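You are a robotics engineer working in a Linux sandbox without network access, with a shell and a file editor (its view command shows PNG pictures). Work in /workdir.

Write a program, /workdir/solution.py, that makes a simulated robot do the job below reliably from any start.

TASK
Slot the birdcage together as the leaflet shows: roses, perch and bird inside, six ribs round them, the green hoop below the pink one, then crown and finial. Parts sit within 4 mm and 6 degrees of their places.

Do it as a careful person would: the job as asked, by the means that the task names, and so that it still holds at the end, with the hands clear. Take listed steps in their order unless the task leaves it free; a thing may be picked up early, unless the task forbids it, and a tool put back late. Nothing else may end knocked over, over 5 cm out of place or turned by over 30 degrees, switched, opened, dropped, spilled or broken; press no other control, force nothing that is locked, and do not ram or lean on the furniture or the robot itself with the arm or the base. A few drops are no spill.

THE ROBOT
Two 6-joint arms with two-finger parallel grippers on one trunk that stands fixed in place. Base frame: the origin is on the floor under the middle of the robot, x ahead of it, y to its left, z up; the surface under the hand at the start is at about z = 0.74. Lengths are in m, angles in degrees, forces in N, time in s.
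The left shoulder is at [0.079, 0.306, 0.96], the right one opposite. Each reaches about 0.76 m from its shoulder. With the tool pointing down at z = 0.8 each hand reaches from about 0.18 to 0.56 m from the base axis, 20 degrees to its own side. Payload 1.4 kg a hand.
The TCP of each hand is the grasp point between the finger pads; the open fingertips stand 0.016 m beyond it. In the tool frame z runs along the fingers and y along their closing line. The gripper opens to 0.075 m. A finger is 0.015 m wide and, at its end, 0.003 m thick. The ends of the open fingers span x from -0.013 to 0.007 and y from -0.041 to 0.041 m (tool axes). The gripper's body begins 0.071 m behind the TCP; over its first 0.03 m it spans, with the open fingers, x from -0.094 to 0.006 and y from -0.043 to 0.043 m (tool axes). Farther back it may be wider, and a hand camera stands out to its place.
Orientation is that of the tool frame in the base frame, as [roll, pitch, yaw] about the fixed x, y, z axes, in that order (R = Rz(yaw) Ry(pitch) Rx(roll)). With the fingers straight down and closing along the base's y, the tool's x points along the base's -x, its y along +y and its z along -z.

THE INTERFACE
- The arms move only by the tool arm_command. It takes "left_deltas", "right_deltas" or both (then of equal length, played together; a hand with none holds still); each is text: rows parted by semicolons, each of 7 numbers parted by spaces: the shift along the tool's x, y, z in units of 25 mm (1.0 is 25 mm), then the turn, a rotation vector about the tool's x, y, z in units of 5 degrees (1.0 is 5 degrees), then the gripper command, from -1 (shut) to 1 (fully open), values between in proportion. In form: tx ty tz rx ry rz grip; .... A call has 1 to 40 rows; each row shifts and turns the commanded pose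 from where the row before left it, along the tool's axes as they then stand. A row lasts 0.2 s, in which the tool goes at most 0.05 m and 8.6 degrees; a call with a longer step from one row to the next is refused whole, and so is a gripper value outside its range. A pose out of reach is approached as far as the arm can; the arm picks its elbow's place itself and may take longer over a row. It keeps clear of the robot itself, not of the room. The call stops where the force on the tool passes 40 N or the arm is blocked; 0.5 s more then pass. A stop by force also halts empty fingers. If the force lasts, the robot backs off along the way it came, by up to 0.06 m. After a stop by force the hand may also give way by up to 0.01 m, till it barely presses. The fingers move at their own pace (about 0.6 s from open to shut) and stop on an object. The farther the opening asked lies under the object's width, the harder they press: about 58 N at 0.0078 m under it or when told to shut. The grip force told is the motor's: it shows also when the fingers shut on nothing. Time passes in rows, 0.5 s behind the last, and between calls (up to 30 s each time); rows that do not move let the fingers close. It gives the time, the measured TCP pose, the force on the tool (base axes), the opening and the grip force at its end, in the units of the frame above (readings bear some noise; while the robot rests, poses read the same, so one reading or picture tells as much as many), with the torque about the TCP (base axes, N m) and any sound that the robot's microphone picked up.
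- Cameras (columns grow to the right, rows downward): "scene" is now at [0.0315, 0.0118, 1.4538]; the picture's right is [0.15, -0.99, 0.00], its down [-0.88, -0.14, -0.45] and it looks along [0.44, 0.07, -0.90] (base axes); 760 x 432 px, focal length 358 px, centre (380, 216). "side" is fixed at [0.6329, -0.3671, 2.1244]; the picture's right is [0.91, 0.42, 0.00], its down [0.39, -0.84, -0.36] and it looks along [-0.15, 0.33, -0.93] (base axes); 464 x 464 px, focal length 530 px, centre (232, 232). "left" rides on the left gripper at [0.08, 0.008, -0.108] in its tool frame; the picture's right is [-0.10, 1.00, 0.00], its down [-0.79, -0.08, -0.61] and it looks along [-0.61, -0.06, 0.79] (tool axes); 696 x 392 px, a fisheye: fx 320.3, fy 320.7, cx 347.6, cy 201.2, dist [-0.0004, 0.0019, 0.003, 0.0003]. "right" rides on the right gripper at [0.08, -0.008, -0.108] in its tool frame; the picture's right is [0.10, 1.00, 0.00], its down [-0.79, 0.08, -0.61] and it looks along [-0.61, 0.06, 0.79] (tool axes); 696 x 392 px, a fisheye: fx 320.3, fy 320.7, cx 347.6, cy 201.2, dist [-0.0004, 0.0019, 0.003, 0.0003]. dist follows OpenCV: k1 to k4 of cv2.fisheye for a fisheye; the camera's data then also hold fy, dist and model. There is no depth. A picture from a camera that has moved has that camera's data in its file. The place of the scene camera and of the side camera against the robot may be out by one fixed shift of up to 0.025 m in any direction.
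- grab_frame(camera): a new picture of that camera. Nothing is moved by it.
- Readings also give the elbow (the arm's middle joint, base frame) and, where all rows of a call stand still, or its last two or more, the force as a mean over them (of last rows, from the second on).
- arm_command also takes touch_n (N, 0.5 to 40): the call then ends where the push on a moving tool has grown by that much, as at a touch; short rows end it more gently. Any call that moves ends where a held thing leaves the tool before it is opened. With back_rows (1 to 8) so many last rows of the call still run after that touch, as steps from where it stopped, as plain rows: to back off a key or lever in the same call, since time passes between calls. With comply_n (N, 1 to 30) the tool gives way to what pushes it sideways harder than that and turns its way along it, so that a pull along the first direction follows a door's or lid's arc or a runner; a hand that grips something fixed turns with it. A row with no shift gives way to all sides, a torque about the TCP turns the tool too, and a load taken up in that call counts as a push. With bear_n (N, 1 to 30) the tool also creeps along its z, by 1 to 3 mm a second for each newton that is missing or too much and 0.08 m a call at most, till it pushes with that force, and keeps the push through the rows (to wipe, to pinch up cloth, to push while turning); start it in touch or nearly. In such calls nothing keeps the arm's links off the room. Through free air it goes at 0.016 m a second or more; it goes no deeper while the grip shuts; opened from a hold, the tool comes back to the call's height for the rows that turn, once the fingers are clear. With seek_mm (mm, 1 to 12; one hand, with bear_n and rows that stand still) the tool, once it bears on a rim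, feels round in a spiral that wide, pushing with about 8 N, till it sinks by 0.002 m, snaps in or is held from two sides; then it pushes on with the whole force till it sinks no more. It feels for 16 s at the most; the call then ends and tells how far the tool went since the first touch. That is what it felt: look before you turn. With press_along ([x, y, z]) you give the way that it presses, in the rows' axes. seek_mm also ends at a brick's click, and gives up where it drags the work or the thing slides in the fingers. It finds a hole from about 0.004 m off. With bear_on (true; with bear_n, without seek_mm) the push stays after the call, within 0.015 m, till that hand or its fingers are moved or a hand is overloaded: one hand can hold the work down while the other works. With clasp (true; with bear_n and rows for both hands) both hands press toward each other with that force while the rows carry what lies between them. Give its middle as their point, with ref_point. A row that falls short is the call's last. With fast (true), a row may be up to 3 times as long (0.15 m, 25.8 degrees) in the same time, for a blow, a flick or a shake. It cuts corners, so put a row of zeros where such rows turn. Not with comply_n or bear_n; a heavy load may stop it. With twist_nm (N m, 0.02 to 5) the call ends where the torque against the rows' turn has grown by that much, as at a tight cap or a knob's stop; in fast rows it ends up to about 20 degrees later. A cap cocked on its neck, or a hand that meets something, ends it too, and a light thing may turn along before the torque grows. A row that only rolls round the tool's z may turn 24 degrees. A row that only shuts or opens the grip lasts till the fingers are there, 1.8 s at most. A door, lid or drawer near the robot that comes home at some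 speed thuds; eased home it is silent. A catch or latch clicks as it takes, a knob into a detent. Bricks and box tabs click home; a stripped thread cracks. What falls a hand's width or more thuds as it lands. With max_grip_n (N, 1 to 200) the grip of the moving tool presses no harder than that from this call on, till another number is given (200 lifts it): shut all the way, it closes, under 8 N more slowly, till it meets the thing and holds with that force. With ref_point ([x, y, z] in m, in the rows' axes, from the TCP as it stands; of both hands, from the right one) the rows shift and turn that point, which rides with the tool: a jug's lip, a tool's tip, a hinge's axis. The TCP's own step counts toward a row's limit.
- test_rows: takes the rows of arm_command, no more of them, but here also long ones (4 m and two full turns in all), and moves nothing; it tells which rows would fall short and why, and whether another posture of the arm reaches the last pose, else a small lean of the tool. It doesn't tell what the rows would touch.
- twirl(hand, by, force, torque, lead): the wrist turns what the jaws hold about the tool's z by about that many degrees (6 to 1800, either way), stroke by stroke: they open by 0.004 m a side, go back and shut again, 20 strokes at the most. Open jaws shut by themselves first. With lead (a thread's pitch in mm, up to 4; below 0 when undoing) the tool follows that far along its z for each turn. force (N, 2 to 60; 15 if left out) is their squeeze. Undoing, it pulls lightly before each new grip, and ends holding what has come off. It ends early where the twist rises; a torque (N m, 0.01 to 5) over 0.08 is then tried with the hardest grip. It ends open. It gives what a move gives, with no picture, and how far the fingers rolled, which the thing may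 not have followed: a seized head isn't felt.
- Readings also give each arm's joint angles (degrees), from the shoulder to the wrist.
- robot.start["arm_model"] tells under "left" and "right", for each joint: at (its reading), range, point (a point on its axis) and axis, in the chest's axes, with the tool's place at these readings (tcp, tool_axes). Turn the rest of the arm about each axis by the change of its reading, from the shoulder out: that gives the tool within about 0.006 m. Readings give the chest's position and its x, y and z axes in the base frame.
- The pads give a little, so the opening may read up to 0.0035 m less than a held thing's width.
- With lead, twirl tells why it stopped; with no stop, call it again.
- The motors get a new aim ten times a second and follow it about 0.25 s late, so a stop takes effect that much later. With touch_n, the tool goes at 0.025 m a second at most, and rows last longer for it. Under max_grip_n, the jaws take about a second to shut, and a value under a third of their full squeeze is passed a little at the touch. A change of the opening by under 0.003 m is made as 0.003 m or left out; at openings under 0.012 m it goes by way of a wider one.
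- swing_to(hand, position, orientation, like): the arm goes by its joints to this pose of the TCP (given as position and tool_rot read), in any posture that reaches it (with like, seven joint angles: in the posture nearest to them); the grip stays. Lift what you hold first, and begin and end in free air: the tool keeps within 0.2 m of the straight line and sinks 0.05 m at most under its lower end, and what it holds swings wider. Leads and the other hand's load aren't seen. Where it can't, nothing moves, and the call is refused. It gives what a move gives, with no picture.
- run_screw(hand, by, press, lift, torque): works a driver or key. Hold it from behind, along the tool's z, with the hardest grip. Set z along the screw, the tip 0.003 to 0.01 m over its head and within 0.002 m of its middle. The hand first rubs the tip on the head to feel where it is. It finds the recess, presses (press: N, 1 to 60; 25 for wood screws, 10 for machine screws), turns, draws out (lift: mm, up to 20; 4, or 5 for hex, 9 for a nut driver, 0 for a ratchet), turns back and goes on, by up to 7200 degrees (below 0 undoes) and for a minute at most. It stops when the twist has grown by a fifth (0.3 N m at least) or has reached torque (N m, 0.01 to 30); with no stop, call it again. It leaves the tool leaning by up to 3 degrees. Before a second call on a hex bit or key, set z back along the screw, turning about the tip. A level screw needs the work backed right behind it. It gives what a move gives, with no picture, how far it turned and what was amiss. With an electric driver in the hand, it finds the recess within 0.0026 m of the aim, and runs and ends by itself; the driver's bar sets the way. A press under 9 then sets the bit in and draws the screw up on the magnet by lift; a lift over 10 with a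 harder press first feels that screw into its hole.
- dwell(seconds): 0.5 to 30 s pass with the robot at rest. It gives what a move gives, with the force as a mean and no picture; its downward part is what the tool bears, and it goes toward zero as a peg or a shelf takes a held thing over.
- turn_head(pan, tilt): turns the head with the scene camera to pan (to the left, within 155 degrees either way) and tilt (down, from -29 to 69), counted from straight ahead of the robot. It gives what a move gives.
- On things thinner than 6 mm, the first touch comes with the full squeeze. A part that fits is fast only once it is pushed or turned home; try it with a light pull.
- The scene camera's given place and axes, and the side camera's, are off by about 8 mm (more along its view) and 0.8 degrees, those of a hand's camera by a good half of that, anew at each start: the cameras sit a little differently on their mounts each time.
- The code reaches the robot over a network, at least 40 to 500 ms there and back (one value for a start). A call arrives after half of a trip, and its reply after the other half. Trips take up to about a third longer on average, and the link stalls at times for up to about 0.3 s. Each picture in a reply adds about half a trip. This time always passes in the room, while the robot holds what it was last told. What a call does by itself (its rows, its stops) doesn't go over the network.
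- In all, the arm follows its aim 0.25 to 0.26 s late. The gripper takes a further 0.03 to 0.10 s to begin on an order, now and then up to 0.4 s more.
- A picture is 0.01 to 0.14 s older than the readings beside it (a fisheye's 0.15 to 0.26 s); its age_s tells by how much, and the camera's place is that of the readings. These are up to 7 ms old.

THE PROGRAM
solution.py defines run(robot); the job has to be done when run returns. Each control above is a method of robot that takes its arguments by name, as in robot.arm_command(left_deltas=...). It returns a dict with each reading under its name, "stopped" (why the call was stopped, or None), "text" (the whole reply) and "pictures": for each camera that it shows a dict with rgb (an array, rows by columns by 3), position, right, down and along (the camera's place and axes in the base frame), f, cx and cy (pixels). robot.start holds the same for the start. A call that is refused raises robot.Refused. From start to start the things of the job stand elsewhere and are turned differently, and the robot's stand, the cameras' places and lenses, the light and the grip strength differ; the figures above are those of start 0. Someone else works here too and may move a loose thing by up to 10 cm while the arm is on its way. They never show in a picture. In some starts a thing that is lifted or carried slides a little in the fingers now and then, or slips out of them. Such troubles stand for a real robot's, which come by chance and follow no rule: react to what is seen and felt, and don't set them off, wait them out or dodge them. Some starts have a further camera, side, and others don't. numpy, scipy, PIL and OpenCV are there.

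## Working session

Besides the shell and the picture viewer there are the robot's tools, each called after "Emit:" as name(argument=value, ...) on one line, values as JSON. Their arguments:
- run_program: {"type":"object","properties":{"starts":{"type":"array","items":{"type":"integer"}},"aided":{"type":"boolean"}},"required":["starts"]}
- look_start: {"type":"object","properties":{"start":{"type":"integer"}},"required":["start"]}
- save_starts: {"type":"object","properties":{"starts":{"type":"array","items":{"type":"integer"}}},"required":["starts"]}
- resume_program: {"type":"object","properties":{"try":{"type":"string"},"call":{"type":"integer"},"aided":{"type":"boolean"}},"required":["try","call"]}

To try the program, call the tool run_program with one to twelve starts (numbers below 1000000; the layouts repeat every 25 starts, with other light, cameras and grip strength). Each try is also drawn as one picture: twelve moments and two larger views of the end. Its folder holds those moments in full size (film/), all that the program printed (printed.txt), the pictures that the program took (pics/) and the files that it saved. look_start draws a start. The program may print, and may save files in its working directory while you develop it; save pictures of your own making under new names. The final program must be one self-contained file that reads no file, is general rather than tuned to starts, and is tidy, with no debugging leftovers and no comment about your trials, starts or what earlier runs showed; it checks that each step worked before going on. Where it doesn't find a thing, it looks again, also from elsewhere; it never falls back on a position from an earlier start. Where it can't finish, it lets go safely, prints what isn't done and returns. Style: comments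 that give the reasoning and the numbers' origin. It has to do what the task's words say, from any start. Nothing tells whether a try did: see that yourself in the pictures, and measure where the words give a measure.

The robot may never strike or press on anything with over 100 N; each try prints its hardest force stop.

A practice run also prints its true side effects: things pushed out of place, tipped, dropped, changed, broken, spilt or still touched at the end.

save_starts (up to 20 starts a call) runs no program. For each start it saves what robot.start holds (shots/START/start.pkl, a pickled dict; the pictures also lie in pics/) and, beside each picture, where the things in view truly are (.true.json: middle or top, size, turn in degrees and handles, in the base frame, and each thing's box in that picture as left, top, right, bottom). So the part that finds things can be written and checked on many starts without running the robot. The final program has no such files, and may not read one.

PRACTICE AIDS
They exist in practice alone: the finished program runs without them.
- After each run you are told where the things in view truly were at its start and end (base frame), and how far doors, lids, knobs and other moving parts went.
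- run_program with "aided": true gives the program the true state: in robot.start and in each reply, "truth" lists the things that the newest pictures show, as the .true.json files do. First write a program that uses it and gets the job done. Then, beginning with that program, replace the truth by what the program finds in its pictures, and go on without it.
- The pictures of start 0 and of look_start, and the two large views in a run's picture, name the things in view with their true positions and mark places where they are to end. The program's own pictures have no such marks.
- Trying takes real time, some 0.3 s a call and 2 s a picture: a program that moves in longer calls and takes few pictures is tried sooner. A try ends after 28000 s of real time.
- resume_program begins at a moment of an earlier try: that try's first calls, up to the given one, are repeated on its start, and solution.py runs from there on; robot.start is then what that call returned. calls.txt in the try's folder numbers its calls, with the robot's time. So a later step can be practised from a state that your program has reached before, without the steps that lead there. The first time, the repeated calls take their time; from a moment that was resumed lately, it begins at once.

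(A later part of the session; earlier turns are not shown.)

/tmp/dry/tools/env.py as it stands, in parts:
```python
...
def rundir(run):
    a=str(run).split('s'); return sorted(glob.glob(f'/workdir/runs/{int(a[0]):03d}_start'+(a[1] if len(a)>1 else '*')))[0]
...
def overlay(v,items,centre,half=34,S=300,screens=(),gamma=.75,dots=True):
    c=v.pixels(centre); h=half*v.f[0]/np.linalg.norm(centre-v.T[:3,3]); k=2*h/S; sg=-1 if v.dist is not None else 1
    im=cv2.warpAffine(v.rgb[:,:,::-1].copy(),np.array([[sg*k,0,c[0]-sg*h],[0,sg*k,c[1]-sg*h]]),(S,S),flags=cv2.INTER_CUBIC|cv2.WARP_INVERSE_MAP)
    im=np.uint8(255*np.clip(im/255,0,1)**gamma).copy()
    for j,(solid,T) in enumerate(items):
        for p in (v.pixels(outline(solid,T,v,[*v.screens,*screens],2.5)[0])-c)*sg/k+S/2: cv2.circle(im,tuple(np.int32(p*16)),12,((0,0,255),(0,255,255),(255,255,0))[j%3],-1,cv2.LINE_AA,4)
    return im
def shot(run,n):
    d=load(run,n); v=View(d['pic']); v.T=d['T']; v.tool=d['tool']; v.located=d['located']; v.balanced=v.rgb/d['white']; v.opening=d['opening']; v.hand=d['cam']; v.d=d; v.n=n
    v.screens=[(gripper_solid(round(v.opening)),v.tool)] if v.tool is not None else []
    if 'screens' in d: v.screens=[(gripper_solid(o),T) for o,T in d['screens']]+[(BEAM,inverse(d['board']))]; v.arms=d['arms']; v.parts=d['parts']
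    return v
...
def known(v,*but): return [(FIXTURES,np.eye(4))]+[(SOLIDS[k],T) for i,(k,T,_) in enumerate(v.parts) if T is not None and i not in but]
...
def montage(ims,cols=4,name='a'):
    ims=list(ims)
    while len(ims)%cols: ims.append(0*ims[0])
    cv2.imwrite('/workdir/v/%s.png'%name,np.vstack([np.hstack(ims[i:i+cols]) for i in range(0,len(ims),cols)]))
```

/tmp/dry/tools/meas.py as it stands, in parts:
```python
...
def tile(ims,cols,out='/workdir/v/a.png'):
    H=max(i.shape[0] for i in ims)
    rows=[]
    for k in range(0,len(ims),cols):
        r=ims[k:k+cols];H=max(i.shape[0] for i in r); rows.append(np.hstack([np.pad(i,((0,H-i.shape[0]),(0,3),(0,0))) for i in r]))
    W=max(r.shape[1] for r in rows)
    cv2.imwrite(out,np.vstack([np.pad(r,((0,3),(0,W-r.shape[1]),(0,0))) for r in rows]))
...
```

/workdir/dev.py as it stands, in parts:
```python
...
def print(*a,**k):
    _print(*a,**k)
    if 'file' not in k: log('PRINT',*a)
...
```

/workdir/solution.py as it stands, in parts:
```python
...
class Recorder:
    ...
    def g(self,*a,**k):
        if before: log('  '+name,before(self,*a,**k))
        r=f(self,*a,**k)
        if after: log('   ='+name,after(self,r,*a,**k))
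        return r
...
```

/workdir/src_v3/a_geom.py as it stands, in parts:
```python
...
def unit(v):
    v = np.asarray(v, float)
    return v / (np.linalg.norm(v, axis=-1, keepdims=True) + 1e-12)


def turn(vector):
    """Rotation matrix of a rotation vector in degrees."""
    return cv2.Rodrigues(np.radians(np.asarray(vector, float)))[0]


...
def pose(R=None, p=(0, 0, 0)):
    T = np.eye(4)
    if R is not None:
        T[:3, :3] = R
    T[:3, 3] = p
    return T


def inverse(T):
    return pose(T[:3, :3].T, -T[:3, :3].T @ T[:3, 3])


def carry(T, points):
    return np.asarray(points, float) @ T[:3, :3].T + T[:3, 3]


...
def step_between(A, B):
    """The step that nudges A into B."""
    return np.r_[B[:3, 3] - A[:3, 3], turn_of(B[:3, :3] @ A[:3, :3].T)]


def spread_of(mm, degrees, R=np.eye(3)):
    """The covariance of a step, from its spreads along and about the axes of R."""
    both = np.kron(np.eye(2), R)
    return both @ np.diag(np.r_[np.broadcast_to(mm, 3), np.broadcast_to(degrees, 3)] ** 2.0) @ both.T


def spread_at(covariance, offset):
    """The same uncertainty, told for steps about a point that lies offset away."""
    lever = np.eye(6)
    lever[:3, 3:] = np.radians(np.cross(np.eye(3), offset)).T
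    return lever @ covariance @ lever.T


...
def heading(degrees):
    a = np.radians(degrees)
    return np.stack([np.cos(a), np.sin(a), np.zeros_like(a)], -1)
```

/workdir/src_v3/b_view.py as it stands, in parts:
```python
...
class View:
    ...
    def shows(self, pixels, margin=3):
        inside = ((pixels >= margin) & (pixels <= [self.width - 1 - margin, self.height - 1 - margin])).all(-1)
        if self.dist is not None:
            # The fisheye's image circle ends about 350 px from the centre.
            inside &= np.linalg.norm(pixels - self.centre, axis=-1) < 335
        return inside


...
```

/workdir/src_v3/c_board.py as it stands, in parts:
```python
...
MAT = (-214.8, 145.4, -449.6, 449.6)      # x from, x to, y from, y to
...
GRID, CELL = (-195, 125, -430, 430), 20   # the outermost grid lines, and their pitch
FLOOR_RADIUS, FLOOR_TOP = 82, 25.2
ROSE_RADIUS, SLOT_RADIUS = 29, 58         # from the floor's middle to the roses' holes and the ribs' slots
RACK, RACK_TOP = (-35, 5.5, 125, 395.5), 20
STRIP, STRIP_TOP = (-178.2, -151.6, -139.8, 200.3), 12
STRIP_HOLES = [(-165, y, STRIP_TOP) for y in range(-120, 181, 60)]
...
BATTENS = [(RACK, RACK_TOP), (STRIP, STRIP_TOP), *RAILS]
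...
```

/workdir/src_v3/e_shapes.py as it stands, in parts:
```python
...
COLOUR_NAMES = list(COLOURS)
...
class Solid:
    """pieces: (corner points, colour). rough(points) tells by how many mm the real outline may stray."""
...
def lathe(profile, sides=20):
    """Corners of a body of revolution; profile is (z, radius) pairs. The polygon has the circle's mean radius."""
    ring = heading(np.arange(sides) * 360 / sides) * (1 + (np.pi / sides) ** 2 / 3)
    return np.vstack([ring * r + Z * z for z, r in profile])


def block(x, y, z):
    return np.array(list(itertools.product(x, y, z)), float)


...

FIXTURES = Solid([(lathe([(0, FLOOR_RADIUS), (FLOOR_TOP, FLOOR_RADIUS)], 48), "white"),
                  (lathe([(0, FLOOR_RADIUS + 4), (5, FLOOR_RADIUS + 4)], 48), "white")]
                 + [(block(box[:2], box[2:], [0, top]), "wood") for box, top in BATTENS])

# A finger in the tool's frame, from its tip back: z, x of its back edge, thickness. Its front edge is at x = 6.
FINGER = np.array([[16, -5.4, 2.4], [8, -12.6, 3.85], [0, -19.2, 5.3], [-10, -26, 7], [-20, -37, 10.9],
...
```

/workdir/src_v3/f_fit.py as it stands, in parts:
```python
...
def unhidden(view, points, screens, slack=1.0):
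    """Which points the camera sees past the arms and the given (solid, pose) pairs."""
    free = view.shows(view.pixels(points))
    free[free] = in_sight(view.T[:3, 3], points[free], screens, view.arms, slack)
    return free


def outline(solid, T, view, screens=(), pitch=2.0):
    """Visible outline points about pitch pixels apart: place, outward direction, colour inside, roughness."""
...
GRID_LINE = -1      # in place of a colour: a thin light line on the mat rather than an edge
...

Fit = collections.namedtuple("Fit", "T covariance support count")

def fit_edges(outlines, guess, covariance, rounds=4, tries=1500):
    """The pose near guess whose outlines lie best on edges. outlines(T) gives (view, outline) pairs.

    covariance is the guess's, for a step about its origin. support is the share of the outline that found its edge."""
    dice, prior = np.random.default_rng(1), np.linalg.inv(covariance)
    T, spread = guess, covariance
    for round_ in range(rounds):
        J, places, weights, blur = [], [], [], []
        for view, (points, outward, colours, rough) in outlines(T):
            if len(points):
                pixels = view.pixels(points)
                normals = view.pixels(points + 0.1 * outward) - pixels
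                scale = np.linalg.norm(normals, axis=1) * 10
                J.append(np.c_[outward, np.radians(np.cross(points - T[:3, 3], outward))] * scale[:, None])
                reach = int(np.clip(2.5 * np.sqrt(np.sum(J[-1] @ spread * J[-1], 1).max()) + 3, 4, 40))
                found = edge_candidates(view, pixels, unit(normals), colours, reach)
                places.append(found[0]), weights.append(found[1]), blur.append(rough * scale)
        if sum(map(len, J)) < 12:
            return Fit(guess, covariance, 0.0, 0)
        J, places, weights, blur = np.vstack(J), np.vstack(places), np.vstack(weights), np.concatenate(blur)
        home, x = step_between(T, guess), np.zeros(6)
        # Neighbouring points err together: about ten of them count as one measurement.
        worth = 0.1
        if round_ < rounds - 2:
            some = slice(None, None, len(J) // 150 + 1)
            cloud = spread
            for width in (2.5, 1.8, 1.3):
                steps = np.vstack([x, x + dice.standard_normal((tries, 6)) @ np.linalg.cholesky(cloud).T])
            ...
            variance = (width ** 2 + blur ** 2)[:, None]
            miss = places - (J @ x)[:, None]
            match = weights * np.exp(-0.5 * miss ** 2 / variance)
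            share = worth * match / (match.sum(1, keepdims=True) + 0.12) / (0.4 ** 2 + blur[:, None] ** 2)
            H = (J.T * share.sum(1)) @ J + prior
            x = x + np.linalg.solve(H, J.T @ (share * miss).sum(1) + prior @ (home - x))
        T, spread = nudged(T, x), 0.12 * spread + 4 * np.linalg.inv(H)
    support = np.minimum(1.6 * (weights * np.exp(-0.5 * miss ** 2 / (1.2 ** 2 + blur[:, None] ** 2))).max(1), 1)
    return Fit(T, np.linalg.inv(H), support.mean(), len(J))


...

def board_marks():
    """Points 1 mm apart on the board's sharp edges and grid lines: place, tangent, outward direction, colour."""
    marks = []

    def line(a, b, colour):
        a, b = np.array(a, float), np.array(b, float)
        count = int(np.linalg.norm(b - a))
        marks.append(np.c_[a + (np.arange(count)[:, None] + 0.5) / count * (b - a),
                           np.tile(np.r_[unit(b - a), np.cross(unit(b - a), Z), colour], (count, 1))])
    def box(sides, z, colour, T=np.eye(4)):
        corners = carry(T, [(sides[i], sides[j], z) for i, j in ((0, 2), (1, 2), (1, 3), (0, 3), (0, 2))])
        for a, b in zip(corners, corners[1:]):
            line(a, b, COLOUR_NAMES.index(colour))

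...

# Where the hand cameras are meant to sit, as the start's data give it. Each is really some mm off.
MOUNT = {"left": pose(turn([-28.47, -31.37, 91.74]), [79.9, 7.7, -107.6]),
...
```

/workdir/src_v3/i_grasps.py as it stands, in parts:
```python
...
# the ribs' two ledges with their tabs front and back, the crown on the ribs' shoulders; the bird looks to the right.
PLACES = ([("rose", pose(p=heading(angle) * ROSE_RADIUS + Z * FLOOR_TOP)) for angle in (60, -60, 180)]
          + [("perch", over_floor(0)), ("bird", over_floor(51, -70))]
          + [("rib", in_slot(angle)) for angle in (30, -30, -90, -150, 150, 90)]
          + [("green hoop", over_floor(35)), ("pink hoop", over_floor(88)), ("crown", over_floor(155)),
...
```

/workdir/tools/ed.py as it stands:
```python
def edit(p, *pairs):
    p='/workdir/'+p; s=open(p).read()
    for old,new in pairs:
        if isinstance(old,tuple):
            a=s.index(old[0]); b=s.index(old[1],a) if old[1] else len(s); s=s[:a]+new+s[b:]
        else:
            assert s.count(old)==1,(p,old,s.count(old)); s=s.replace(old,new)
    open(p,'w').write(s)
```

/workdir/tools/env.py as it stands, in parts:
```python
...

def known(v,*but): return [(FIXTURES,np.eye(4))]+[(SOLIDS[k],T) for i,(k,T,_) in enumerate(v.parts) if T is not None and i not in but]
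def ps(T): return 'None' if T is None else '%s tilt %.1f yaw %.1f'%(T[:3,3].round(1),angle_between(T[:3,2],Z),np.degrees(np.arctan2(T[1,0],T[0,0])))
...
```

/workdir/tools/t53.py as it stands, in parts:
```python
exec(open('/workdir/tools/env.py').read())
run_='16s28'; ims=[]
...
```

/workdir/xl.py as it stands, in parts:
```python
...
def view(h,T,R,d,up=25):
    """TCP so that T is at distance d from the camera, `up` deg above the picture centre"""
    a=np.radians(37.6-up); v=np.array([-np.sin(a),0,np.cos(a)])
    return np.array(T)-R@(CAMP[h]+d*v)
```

```bash
cd /workdir && cat > /tmp/e1.py <<'EOF'
exec(open('/workdir/tools/ed.py').read())
edit('src/e_shapes.py',(('FIXTURES = Solid(','# A finger in the tool'),'''WOODWORK = Solid([(block(box[:2], box[2:], [0, top]), "wood") for box, top in BATTENS])
FLOOR = Solid([(lathe([(0, FLOOR_RADIUS), (FLOOR_TOP, FLOOR_RADIUS)], 48), "white"),
               (lathe([(0, FLOOR_RADIUS + 4), (5, FLOOR_RADIUS + 4)], 48), "white")])

'''))
edit('src/f_fit.py',(('def board_marks():','# Where the hand cameras are meant'),'''def line_marks(a, b, colour):
    """Points 1 mm apart on a sharp edge or a grid line, as rows of place, tangent, outward direction and colour."""
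    a, b = np.array(a, float), np.array(b, float)
    count = int(np.linalg.norm(b - a))
    return np.c_[a + (np.arange(count)[:, None] + 0.5) / count * (b - a),
                 np.tile(np.r_[unit(b - a), np.cross(unit(b - a), Z), colour], (count, 1))]


def box_marks(sides, z, colour, angle=0):
    corners = carry(pose(turn(Z * angle)), [(sides[i], sides[j], z) for i, j in ((0, 2), (1, 2), (1, 3), (0, 3), (0, 2))])
    return np.vstack([line_marks(a, b, COLOUR_NAMES.index(colour)) for a, b in zip(corners, corners[1:])])


def circle_marks(centre, radius, colour):
    out = heading(np.arange(0, 360, 57.3 / radius))
    return np.c_[centre + radius * out, np.cross(Z, out), out, np.full(len(out), COLOUR_NAMES.index(colour))]


EDGE_MARKS = np.vstack([box_marks(MAT, 0, "mat"), box_marks(RACK, RACK_TOP, "wood"), box_marks(STRIP, STRIP_TOP, "wood")])
GRID_MARKS = np.vstack([line_marks((x, GRID[2], 0), (x, GRID[3], 0), GRID_LINE) for x in range(GRID[0], GRID[1] + 1, CELL)]
                       + [line_marks((GRID[0], y, 0), (GRID[1], y, 0), GRID_LINE) for y in range(GRID[2], GRID[3] + 1, CELL)])
FLOOR_MARKS = np.vstack([circle_marks(Z * FLOOR_TOP, FLOOR_RADIUS, "white"), circle_marks(Z * FLOOR_TOP, 3.55, "hole")]
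                        + [circle_marks(heading(angle) * ROSE_RADIUS + Z * FLOOR_TOP, 2.6, "hole") for angle in ROSE_ANGLES]
                        + [box_marks((SLOT_RADIUS - 8.1, SLOT_RADIUS + 8.1, -2, 2), FLOOR_TOP, "hole", angle)
                           for angle in SLOT_ANGLES])
LOCATED = 0.58          # a true fit of the board has a support of 0.65 to 0.95, one that is a cell off about 0.5


def marks_outline(marks, T, view, screens):
    """Those of the marks, carried by T, that a picture shows, in the form of an outline."""
    points, colours = carry(T, marks[:, :3]), marks[:, 9].astype(int)
    tangents, outward = marks[:, 3:6] @ T[:3, :3].T, marks[:, 6:9] @ T[:3, :3].T
    eye, pixels = view.T[:3, 3], view.pixels(points)
    across = unit(np.cross(tangents, points - eye))
    squeeze, scale = np.sum(across * outward, 1), view.f[0] / np.linalg.norm(points - eye, axis=1)
    # Thinned out evenly in the picture; the floor's holes count most, as they are what the parts go into.
    sorts = [colours == GRID_LINE, colours == COLOUR_NAMES.index("hole")]
    pitch, width, rough = (np.select(sorts, values, rest) for values, rest in (([9, 1.5], 5), ([2.9, 1.8], 10), ([0, 0.1], 0.6)))
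    way = np.cumsum(np.minimum(np.linalg.norm(view.pixels(points + tangents) - pixels, axis=1) / pitch, 1))
    keep = (np.diff(np.floor(way), prepend=0) > 0) & view.shows(pixels, 6) & (np.abs(squeeze) * scale * width > 1)
    keep[keep] = unhidden(view, points[keep] + 0.3 * Z, [*view.screens, *screens], 3)
    return points[keep], (across * np.sign(squeeze)[:, None])[keep], colours[keep], rough[keep]


def fit_move(view, outlines, covariance, rounds, tries=1500):
    """The move that brings outlines, all as one, onto a picture's edges. covariance is for steps about the origin."""
    return fit_edges(lambda T: [(view, (carry(T, points), outward @ T[:3, :3].T, *rest)) for points, outward, *rest in outlines],
                     np.eye(4), covariance, rounds, tries)


def locate_camera(view, covariance, screens, floor=None):
    """Fits the board, with the cage's floor if its pose is given, into a picture taken from about view.T.

    Returns a Fit of the camera's pose."""
    eye, lines = view.T[:3, 3], marks_outline(GRID_MARKS, np.eye(4), view, screens)
    edges = [marks_outline(marks, T, view, screens) for marks, T in ((EDGE_MARKS, np.eye(4)), (FLOOR_MARKS, floor)) if T is not None]
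    # The edges say which cell of the grid it is; the grid then gives the fine fit.
    covariance, T = spread_at(covariance, -eye), np.eye(4)
    if np.trace(covariance[:3, :3]) > 3 * 3.0 ** 2:
        coarse = fit_move(view, edges, covariance, 4)
        T, covariance = coarse.T, np.linalg.inv(np.linalg.inv(12 * coarse.covariance) + np.linalg.inv(covariance))
    fit = fit_move(view, [*edges, lines], covariance, 3, 600, T)
    return fit._replace(T=inverse(fit.T) @ view.T, covariance=spread_at(fit.covariance, eye))


'''),
('def fit_move(view, outlines, covariance, rounds, tries=1500):','def fit_move(view, outlines, covariance, rounds, tries=1500, guess=np.eye(4)):'),
('                     np.eye(4), covariance, rounds, tries)','                     guess, covariance, rounds, tries)'),
('Fit = collections.namedtuple("Fit", "T covariance support count")','Fit = collections.namedtuple("Fit", "T covariance support count weakest")'),
('''    covariance is the guess's, for a step about its origin. support is the share of the outline that found its edge."""''',
 '''    covariance is the guess's, for a step about its origin. support is the share of all points that found their edge,
    weakest the least such share of any one outline that has points enough to tell."""'''),
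('''            return Fit(guess, covariance, 0.0, 0)
        J, places''','''            return Fit(guess, covariance, 0.0, 0, 0.0)
        ends = np.cumsum([len(rows) for rows in J])[:-1]
        J, places'''),
('''    return Fit(T, np.linalg.inv(H), support.mean(), len(J))''','''    weakest = min([support.mean()] + [some.mean() for some in np.split(support, ends) if len(some) >= 25])
    return Fit(T, np.linalg.inv(H), support.mean(), len(J), weakest)'''))
edit('src/c_board.py',('''ROSE_RADIUS, SLOT_RADIUS = 29, 58         # from the floor's middle to the roses' holes and the ribs' slots
''','''ROSE_RADIUS, SLOT_RADIUS = 29, 58         # from the floor's middle to the roses' holes and the ribs' slots
ROSE_ANGLES, SLOT_ANGLES = (60, -60, 180), (30, -30, -90, -150, 150, 90)
'''))
edit('src/i_grasps.py',('for angle in (60, -60, 180)]','for angle in ROSE_ANGLES]'),('for angle in (30, -30, -90, -150, 150, 90)]','for angle in SLOT_ANGLES]'))
edit('tools/env.py',('def known(v,*but): return [(FIXTURES,np.eye(4))]+','def known(v,*but): return [(WOODWORK,np.eye(4)),(FLOOR,v.d.get("floor",np.eye(4)))]+'))
EOF
python /tmp/e1.py
cat > tools/t54.py <<'EOF'
# floor-only fits over a run
exec(open('/workdir/tools/env.py').read())
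run_=sys.argv[1]; N=len(glob.glob(rundir(run_)+'/shot*.pkl')); a,b,st=(int(x) for x in (sys.argv[2:5] or (1,N,1)))
out=[]
for n in range(a,min(b,N)+1,st):
    v=shot(run_,n)
    if v.hand=='scene' or not v.located: continue
    kn=known(v); T0=v.T.copy(); t=time.time()
    f=locate_camera(v,spread_of(2.5,.5),kn); t1=time.time()-t
    if f.support<LOCATED or f.count<80: print(n,v.hand[0],'board alone fails %.2f %d'%(f.support,f.count)); continue
    v.T=f.T; t=time.time(); o=[marks_outline(FLOOR_MARKS,np.eye(4),v,kn)]
    if len(o[0][0])<40: continue
    cam=spread_at(f.covariance,-f.T[:3,3])
    still=fit_move(v,o,cam+spread_of(.2,.05),2); g=fit_move(v,o,cam+spread_of([3,3,.01],[.01,.01,2]),3,600); t2=time.time()-t
    s=step_between(np.eye(4),g.T); sd=np.sqrt(np.diag(g.covariance+cam))
    print(n,v.hand[0],'d%3.0f'%np.linalg.norm(v.T[:3,3]),'board %.2f/%d'%(f.support,f.count),'floor n%d still %.2f free %.2f'%(g.count,still.support,g.support),s[[0,1,2,5]].round(1),'sd',sd[[0,1,5]].round(1),'t %.2f %.2f'%(t1,t2))
EOF
export OMP_NUM_THREADS=1 OPENBLAS_NUM_THREADS=1; python tools/t54.py 16s44 1 400 4
```

```text
1 l d622 board 0.76/968 floor n43 still 0.94 free 0.94 [ 0.   0.1  0.  -0. ] sd [1. 1. 2.] t 0.39 0.03
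9 l d295 board 0.83/330 floor n77 still 0.87 free 0.88 [ 0.1  0.7  0.1 -0. ] sd [0.8 1.2 0.9] t 0.35 0.05
13 l d294 board 0.82/335 floor n73 still 0.85 free 0.85 [ 0.1  0.7  0.  -0.1] sd [0.8 1.3 0.9] t 0.35 0.05
17 l d250 board 0.89/370 floor n136 still 0.85 free 0.85 [-0.1  0.4  0.  -0.1] sd [0.5 0.5 0.3] t 0.35 0.09
21 l d250 board 0.91/350 floor n123 still 0.86 free 0.87 [-0.1  0.4  0.  -0.1] sd [0.6 0.5 0.3] t 0.31 0.09
29 r d232 board 0.85/391 floor n134 still 0.89 free 0.90 [ 0.2  0.1 -0.   0.1] sd [0.3 0.6 0.3] t 0.13 0.08
33 r d232 board 0.86/391 floor n128 still 0.94 free 0.94 [ 0.3  0.1 -0.   0.1] sd [0.3 0.6 0.3] t 0.12 0.08
37 l d292 board 0.86/565 floor n255 still 0.92 free 0.92 [ 0.1  0.4  0.  -0. ] sd [0.3 0.3 0.2] t 0.41 0.09
41 l d292 board 0.92/500 floor n233 still 0.93 free 0.93 [ 0.   0.4  0.  -0.1] sd [0.3 0.3 0.2] t 0.38 0.09
45 l d202 board 0.89/910 floor n253 still 0.96 free 0.96 [ 0.4  0.2 -0.   0. ] sd [0.2 0.2 0.1] t 0.18 0.10
53 l d207 board 0.85/636 floor n248 still 0.94 free 0.94 [ 0.2  0.4 -0.   0. ] sd [0.2 0.2 0.1] t 0.11 0.09
57 l d189 board 0.87/602 floor n268 still 0.91 free 0.91 [ 0.2  0.4  0.  -0. ] sd [0.2 0.2 0.1] t 0.14 0.11
61 l d257 board 0.83/718 floor n247 still 0.87 free 0.86 [ 0.2  0.4  0.  -0. ] sd [0.2 0.3 0.1] t 0.31 0.10
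77 l d441 board 0.88/417 floor n40 still 0.91 free 0.91 [ 0.2  0.4  0.  -0. ] sd [1.1 1.1 1. ] t 0.30 0.04
81 r d316 board 0.87/933 floor n229 still 0.93 free 0.93 [ 0.2  0.2  0.  -0. ] sd [0.2 0.2 0.2] t 0.33 0.07
85 r board alone fails 0.76 73
89 r d192 board 0.62/82 floor n79 still 0.86 free 0.87 [ 0.2 -0.  -0.1  0. ] sd [0.8 2.  0.5] t 0.07 0.05
93 r d216 board 0.82/348 floor n145 still 0.88 free 0.88 [ 0.7 -0.2 -0.  -0.1] sd [0.5 0.6 0.4] t 0.10 0.08
97 r d202 board 0.86/402 floor n97 still 0.78 free 0.78 [ 0.7 -0.7  0.  -0.6] sd [0.6 0.9 0.7] t 0.11 0.06
101 l d275 board 0.76/462 floor n59 still 0.87 free 0.87 [-0.4  0.7 -0.  -0.1] sd [1.7 1.2 1.1] t 0.35 0.05
105 l d210 board 0.83/371 floor n102 still 0.85 free 0.85 [-0.1 -0.3  0.  -0.2] sd [0.5 0.5 0.5] t 0.12 0.07
109 l d203 board 0.83/379 floor n94 still 0.83 free 0.83 [-0.2 -0.4 -0.  -0. ] sd [0.7 0.6 2. ] t 0.09 0.05
117 l d209 board 0.86/350 floor n104 still 0.86 free 0.86 [-0.2  0.5  0.  -0.3] sd [0.6 0.5 0.5] t 0.11 0.07
121 l d233 board 0.86/395 floor n74 still 0.84 free 0.85 [-0.6  0.3 -0.   0. ] sd [0.9 0.7 2. ] t 0.38 0.06
125 l d212 board 0.78/288 floor n117 still 0.84 free 0.83 [ 0.5  0.8 -0.   0.1] sd [0.5 0.6 0.4] t 0.12 0.08
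129 l d200 board 0.87/406 floor n87 still 0.88 free 0.89 [ 0.1  1.4 -0.  -0.2] sd [0.6 0.8 0.6] t 0.12 0.08
133 r d316 board 0.81/710 floor n43 still 0.69 free 0.70 [-1.  -0.4 -0.   0.1] sd [2.2 1.9 1.6] t 0.38 0.04
137 r d265 board 0.81/608 floor n107 still 0.76 free 0.75 [-0.3 -0.  -0.  -0.1] sd [0.5 0.5 0.5] t 0.32 0.07
141 r d260 board 0.81/652 floor n103 still 0.77 free 0.76 [-0.5 -0.1 -0.  -0.2] sd [0.5 0.5 0.5] t 0.24 0.05
145 r d243 board 0.83/823 floor n88 still 0.73 free 0.73 [-0.5  0.  -0.  -0.1] sd [0.7 0.7 0.8] t 0.29 0.05
153 r d288 board 0.81/932 floor n102 still 0.69 free 0.69 [-0.1  0.1 -0.   0. ] sd [0.4 0.5 0.5] t 0.36 0.08
157 r d283 board 0.82/951 floor n99 still 0.73 free 0.73 [-0.1  0.1 -0.  -0. ] sd [0.4 0.5 0.5] t 0.34 0.07
161 r d303 board 0.82/985 floor n92 still 0.72 free 0.72 [-0.1  0.  -0.  -0.1] sd [0.4 0.5 0.5] t 0.40 0.07
193 l d343 board 0.85/529 floor n66 still 0.42 free 0.44 [-0.4  0.5  0.1  0.2] sd [0.6 0.6 0.4] t 0.40 0.06
```

```bash
cd /workdir && export OMP_NUM_THREADS=1 OPENBLAS_NUM_THREADS=1; (python tools/t54.py 16s28 140 175 1 > /tmp/a.txt &  python tools/t54.py 16s25 170 260 2 > /tmp/b.txt; wait); cat /tmp/a.txt; echo; cat /tmp/b.txt
```

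```text
140 r d230 board 0.81/402 floor n83 still 0.83 free 0.84 [ 0.6 -0.4  0.  -0.3] sd [0.6 0.8 0.7] t 0.12 0.05
141 l d279 board 0.84/750 floor n168 still 0.93 free 0.93 [ 0.1  0.3 -0.  -0. ] sd [0.3 0.3 0.2] t 0.37 0.07
142 r d270 board 0.82/482 floor n53 still 0.89 free 0.89 [-0.1  1.2 -0.   0. ] sd [1.5 1.  0.6] t 0.37 0.05
143 r d249 board 0.77/444 floor n43 still 0.83 free 0.83 [-0.7  0.8 -0.  -0.3] sd [1.4 0.9 1.2] t 0.35 0.04
144 r d212 board 0.87/386 floor n153 still 0.93 free 0.93 [-0.1 -0.2 -0.  -0.1] sd [0.4 0.5 0.4] t 0.14 0.07
145 l d289 board 0.85/474 floor n177 still 0.93 free 0.93 [0.1 0.4 0.  0.1] sd [0.3 0.4 0.2] t 0.39 0.07
146 r d205 board 0.87/386 floor n110 still 0.85 free 0.85 [-0.1 -0.3  0.  -0. ] sd [0.5 0.5 0.5] t 0.10 0.06
147 l d289 board 0.86/446 floor n165 still 0.89 free 0.90 [-0.   0.4  0.   0. ] sd [0.3 0.4 0.2] t 0.37 0.07
148 r d190 board 0.85/319 floor n117 still 0.79 free 0.80 [-0.  -0.6  0.  -0.4] sd [0.6 0.5 0.5] t 0.11 0.08
149 l d289 board 0.83/433 floor n174 still 0.86 free 0.86 [0.2 0.6 0.  0. ] sd [0.3 0.4 0.2] t 0.36 0.07
150 r d203 board 0.86/388 floor n107 still 0.59 free 0.78 [-2.5 -1.7 -0.   0.2] sd [0.5 0.6 0.5] t 0.14 0.07
151 l d289 board 0.85/450 floor n170 still 0.89 free 0.91 [-2.5 -0.9  0.   0.1] sd [0.3 0.4 0.2] t 0.30 0.06
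152 r d202 board 0.85/382 floor n131 still 0.74 free 0.87 [-2.5 -1.8 -0.  -0.1] sd [0.5 0.5 0.4] t 0.10 0.07
153 l d289 board 0.86/455 floor n170 still 0.86 free 0.90 [-2.4 -1.   0.   0.1] sd [0.3 0.4 0.2] t 0.31 0.06
154 r d189 board 0.81/336 floor n113 still 0.68 free 0.68 [-0.9 -0.7  0.   0.6] sd [0.6 0.6 0.6] t 0.13 0.08
155 l d289 board 0.83/428 floor n172 still 0.83 free 0.87 [-0.4  0.6  0.   1.2] sd [0.3 0.4 0.2] t 0.37 0.07
156 r d201 board 0.82/366 floor n132 still 0.22 free 0.25 [-2.  -1.7 -0.  -0.4] sd [0.9 0.6 0.7] t 0.12 0.09
157 l d302 board 0.80/460 floor n191 still 0.12 free 0.16 [-2.   2.7 -0.  -1.8] sd [0.4 0.5 0.4] t 0.39 0.06
159 l d302 board 0.81/471 floor n191 still 0.11 free 0.19 [ 0.6 -4.6  0.   1.8] sd [0.4 0.5 0.3] t 0.35 0.08
161 l d302 board 0.80/477 floor n190 still 0.11 free 0.17 [-0.6 -4.7 -0.   2.3] sd [0.4 0.5 0.3] t 0.37 0.08
163 l d302 board 0.79/472 floor n190 still 0.14 free 0.16 [-1.4  0.8 -0.   0.9] sd [0.4 0.5 0.4] t 0.37 0.09
164 r d212 board 0.80/374 floor n111 still 0.20 free 0.24 [-2.2 -2.4 -0.  -0.7] sd [0.9 0.6 0.6] t 0.12 0.07
165 l d289 board 0.78/463 floor n181 still 0.08 free 0.89 [-12.2  -5.5  -0.    1.1] sd [0.3 0.4 0.2] t 0.33 0.06
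166 r d212 board 0.81/373 floor n133 still 0.18 free 0.89 [-12.2  -6.2  -0.    0.9] sd [0.4 0.4 0.3] t 0.12 0.07
171 l d409 board 0.82/466 floor n63 still 0.16 free 0.63 [-9.8 -4.  -0.1  3.3] sd [0.9 0.7 0.6] t 0.39 0.05
174 l d436 board 0.82/565 floor n59 still 0.15 free 0.28 [-6.9 -2.  -0.1  1.7] sd [1.  0.8 0.8] t 0.29 0.05
175 r d252 board 0.81/999 floor n85 still 0.07 free 0.61 [-11.2  -5.8  -0.    1.9] sd [0.6 0.4 0.6] t 0.33 0.06

252 r board alone fails 0.58 115
260 l d203 board 0.86/489 floor n71 still 0.17 free 0.28 [1.9 2.1 0.  0.9] sd [0.7 0.9 0.8] t 0.13 0.06
```

```bash
cd /workdir && export OMP_NUM_THREADS=1 OPENBLAS_NUM_THREADS=1; cat > /tmp/t.py <<'EOF'
exec(open('/workdir/tools/env.py').read())
ims=[]
for r,n in (('16s44',193),('16s44',45),('16s44',153),('16s25',260),('16s44',181),('16s44',188)):
    v=shot(r,n); kn=known(v)
    ims.append(overlay(v,[(FLOOR,np.eye(4))],Z*15,125,520,screens=kn[:1]+kn[2:]))
montage(ims,3)
EOF
python /tmp/t.py
```

```text
(no output)
```

View /workdir/v/a.png

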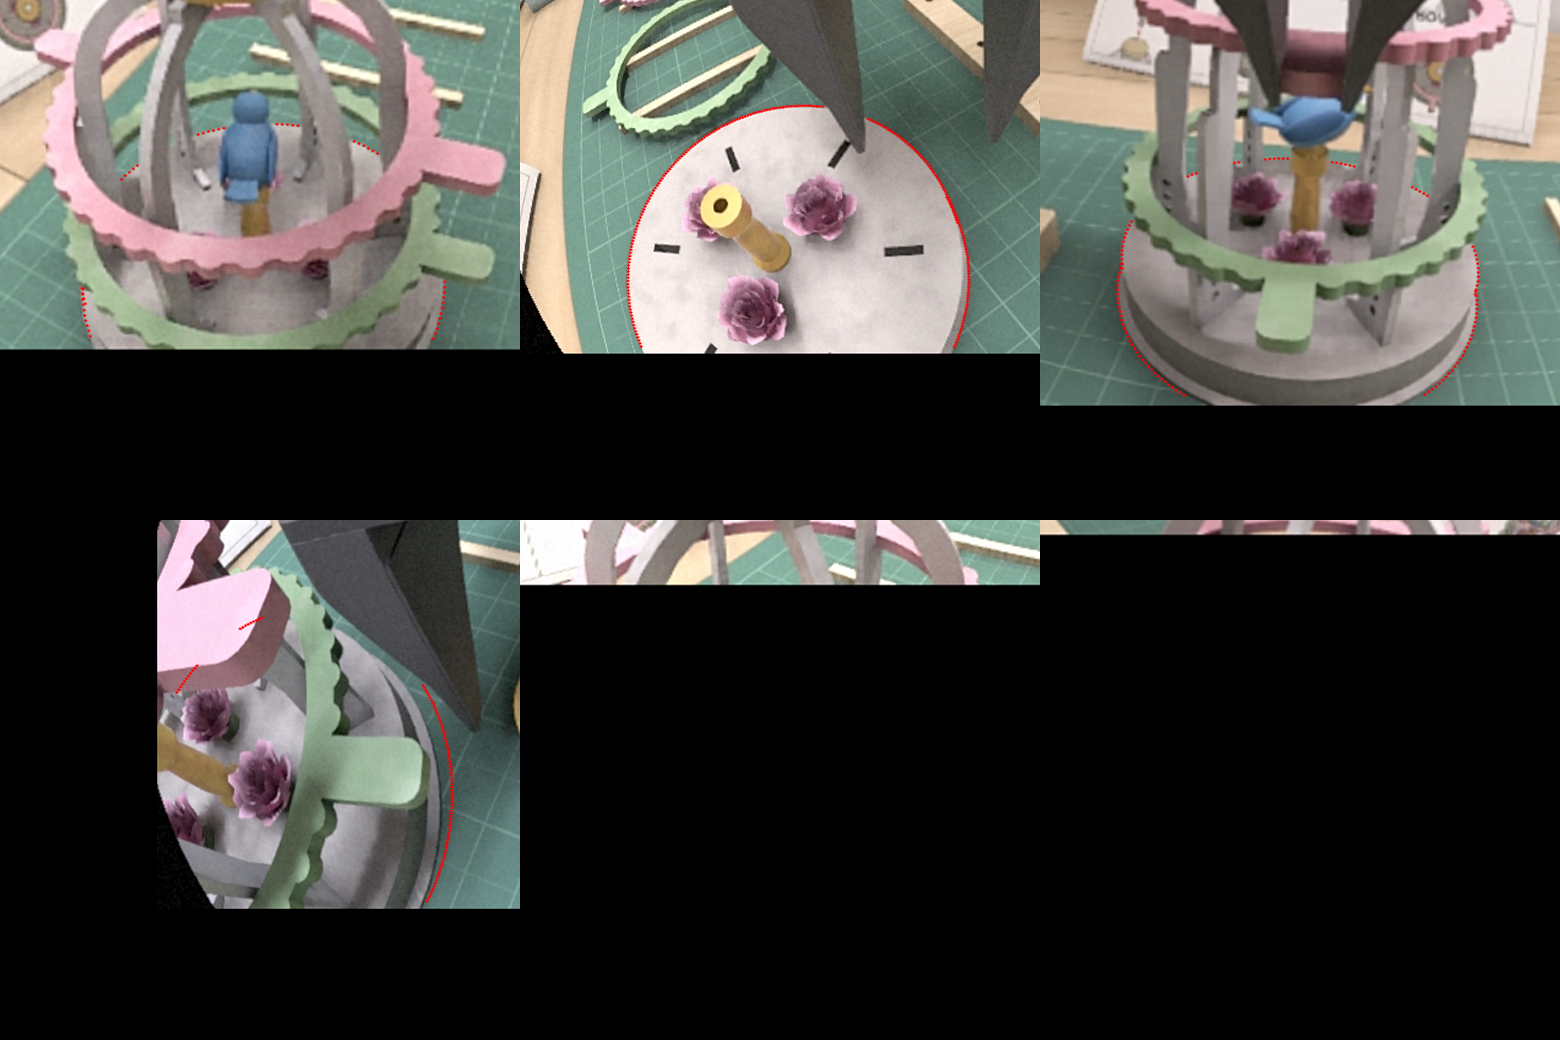

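```bash
cd /workdir && export OMP_NUM_THREADS=1 OPENBLAS_NUM_THREADS=1; cat > /tmp/t.py <<'EOF'
exec(open('/workdir/tools/env.py').read())
for r,ns in (('16s28',range(144,158)),('16s44',range(17,195,8))):
  for n in ns:
    v=shot(r,n)
    if v.hand=='scene': continue
    kn=known(v); T0=v.T.copy(); t=time.time()
    b=locate_camera(v,spread_of(1.2,.3),kn); t=time.time()-t
    v.T=b.T; j=locate_camera(v,spread_of(2.5,.4),kn,np.eye(4))
    t2=time.time(); o=[outline(s,T,v,[*v.screens,*[k for k in kn if k[1] is not T]],5) for s,T in kn[1:] if np.hypot(*T[:2,3])<70]; t2=time.time()-t2
    print(r,n,v.hand[0],'board %.2f joint %.2f weakest %.2f'%(b.support,j.support,j.weakest),'shift at floor',(carry(j.T@inverse(b.T),Z*25)-Z*25).round(1),'t %.2f'%t,[len(x[0]) for x in o],'%.2f'%t2)
EOF
python /tmp/t.py
```

```text
16s28 144 r board 0.87 joint 0.88 weakest 0.82 shift at floor [0.  0.1 0. ] t 0.13 [57, 8, 26, 26, 29, 35, 99, 63, 54, 0] 0.13
16s28 145 l board 0.85 joint 0.87 weakest 0.81 shift at floor [-0.  -0.2 -0. ] t 0.12 [58, 19, 8, 20, 22, 29, 69, 44, 75, 106] 0.14
16s28 146 r board 0.87 joint 0.86 weakest 0.84 shift at floor [-0.   0.1  0. ] t 0.12 [65, 7, 27, 24, 19, 31, 100, 60, 50, 0] 0.13
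16s28 147 l board 0.86 joint 0.86 weakest 0.80 shift at floor [-0.  -0.2 -0. ] t 0.13 [59, 19, 8, 20, 22, 29, 69, 42, 75, 106] 0.14
16s28 148 r board 0.85 joint 0.82 weakest 0.79 shift at floor [-0.  0.  0.] t 0.12 [67, 5, 30, 26, 21, 29, 101, 57, 57, 0] 0.14
16s28 149 l board 0.83 joint 0.84 weakest 0.81 shift at floor [-0.1 -0.3 -0. ] t 0.13 [58, 19, 8, 20, 22, 29, 70, 28, 74, 106] 0.09
16s28 150 r board 0.86 joint 0.75 weakest 0.41 shift at floor [-0.   0.1  0. ] t 0.10 [68, 6, 27, 23, 20, 25, 98, 56, 50, 0] 0.12
16s28 151 l board 0.85 joint 0.83 weakest 0.78 shift at floor [1.2 1.2 0.6] t 0.10 [58, 19, 8, 20, 22, 29, 68, 34, 74, 106] 0.09
16s28 152 r board 0.85 joint 0.77 weakest 0.54 shift at floor [0.1 0.1 0.1] t 0.09 [61, 7, 27, 23, 21, 31, 99, 66, 53, 0] 0.12
16s28 153 l board 0.86 joint 0.83 weakest 0.79 shift at floor [1.1 1.2 0.5] t 0.10 [58, 19, 8, 20, 22, 29, 66, 35, 74, 106] 0.13
16s28 154 r board 0.80 joint 0.77 weakest 0.66 shift at floor [ 0. -0.  0.] t 0.09 [74, 4, 29, 26, 20, 24, 96, 51, 56, 0] 0.11
16s28 155 l board 0.84 joint 0.82 weakest 0.78 shift at floor [0.5 0.2 0.3] t 0.09 [57, 19, 8, 20, 22, 29, 66, 21, 74, 106] 0.11
16s28 156 r board 0.82 joint 0.67 weakest 0.21 shift at floor [0.  0.1 0. ] t 0.10 [57, 6, 27, 25, 24, 35, 97, 67, 50, 0] 0.13
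16s28 157 l board 0.80 joint 0.60 weakest 0.12 shift at floor [ 0.1 -0.   0. ] t 0.10 [65, 18, 8, 18, 24, 28, 50, 29, 69, 105] 0.10
16s44 17 l board 0.89 joint 0.88 weakest 0.85 shift at floor [-0.  -0.1 -0. ] t 0.08 [76, 15, 23] 0.02
16s44 25 l board 0.87 joint 0.87 weakest 0.82 shift at floor [ 0.  0. -0.] t 0.10 [36, 7, 0] 0.02
16s44 33 r board 0.86 joint 0.89 weakest 0.83 shift at floor [-0.1  0.1 -0. ] t 0.12 [68, 26, 14, 24] 0.03
16s44 41 l board 0.92 joint 0.90 weakest 0.86 shift at floor [-0.  -0.2  0. ] t 0.11 [70, 7, 19, 20, 20] 0.04
16s44 49 r board 0.87 joint 0.86 weakest 0.85 shift at floor [-0.  0. -0.] t 0.13 [0, 0, 0, 0, 0] 0.03
16s44 57 l board 0.87 joint 0.88 weakest 0.86 shift at floor [-0.1 -0.2  0. ] t 0.13 [107, 13, 33, 33, 39, 35] 0.06
16s44 65 l board 0.78 joint 0.78 weakest 0.78 shift at floor [ 0.1 -0.1  0. ] t 0.05 [4, 5, 0, 12, 28, 39] 0.04
16s44 73 r board 0.87 joint 0.86 weakest 0.85 shift at floor [ 0.1 -0.  -0. ] t 0.10 [2, 0, 0, 0, 0, 50, 84] 0.04
16s44 81 r board 0.87 joint 0.87 weakest 0.84 shift at floor [-0.  -0.  -0.1] t 0.13 [99, 19, 6, 18, 21, 40, 40] 0.09
16s44 89 r board 0.62 joint 0.76 weakest 0.58 shift at floor [-0.   0.3  0. ] t 0.07 [46, 31, 3, 29, 41, 47, 116, 58] 0.12
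16s44 97 r board 0.86 joint 0.84 weakest 0.78 shift at floor [-0.1  0.   0. ] t 0.11 [87, 31, 0, 28, 10, 0, 38, 84, 48] 0.10
16s44 105 l board 0.83 joint 0.83 weakest 0.79 shift at floor [ 0. -0. -0.] t 0.09 [61, 26, 7, 29, 19, 34, 87, 62, 57, 0] 0.12
16s44 113 l board 0.74 joint 0.74 weakest 0.66 shift at floor [-0.1  0.1  0. ] t 0.12 [33, 3, 18, 19, 26, 23, 60, 37, 56, 82] 0.09
16s44 121 l board 0.86 joint 0.86 weakest 0.81 shift at floor [ 0.  0. -0.] t 0.09 [81, 4, 23, 22, 23, 25, 38, 75, 149, 17, 57] 0.14
16s44 129 l board 0.87 joint 0.87 weakest 0.80 shift at floor [-0.  -0.   0.1] t 0.12 [80, 5, 30, 28, 11, 0, 0, 49, 78, 43, 51, 88] 0.13
16s44 137 r board 0.81 joint 0.81 weakest 0.76 shift at floor [-0. -0.  0.] t 0.10 [45, 15, 17, 24, 20, 34, 62, 79, 78, 61, 18, 28, 135] 0.17
16s44 145 r board 0.83 joint 0.83 weakest 0.72 shift at floor [-0.  0.  0.] t 0.14 [79, 10, 12, 25, 15, 13, 39, 36, 30, 32, 6, 5, 104] 0.20
16s44 153 r board 0.81 joint 0.79 weakest 0.69 shift at floor [ 0. -0.  0.] t 0.13 [56, 14, 17, 10, 20, 28, 53, 63, 63, 44, 9, 19, 147, 112] 0.26
16s44 161 r board 0.82 joint 0.81 weakest 0.72 shift at floor [ 0. -0.  0.] t 0.15 [75, 12, 15, 8, 14, 16, 34, 63, 69, 29, 17, 33, 122, 125] 0.26
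16s44 169 r board 0.85 joint 0.86 weakest 0.84 shift at floor [-0.  -0.1  0.3] t 0.11 [1, 0, 0, 0, 0, 13, 71, 63, 78, 47, 35, 29, 58, 73, 60] 0.21
16s44 177 r board 0.84 joint 0.84 weakest 0.82 shift at floor [ 0.2  0.1 -0.2] t 0.10 [10, 0, 0, 0, 0, 31, 56, 51, 57, 37, 26, 23, 49, 79, 55] 0.24
16s44 185 l board 0.87 joint 0.87 weakest 0.85 shift at floor [-0. -0.  0.] t 0.10 [0, 0, 0, 0, 0, 5, 28, 60, 38, 39, 28, 38, 17, 60, 61, 29] 0.23
16s44 193 l board 0.85 joint 0.81 weakest 0.43 shift at floor [-0.  -0.1 -0. ] t 0.12 [23, 2, 2, 3, 8, 34, 16, 40, 61, 60, 22, 49, 126, 160, 34, 24] 0.27
```

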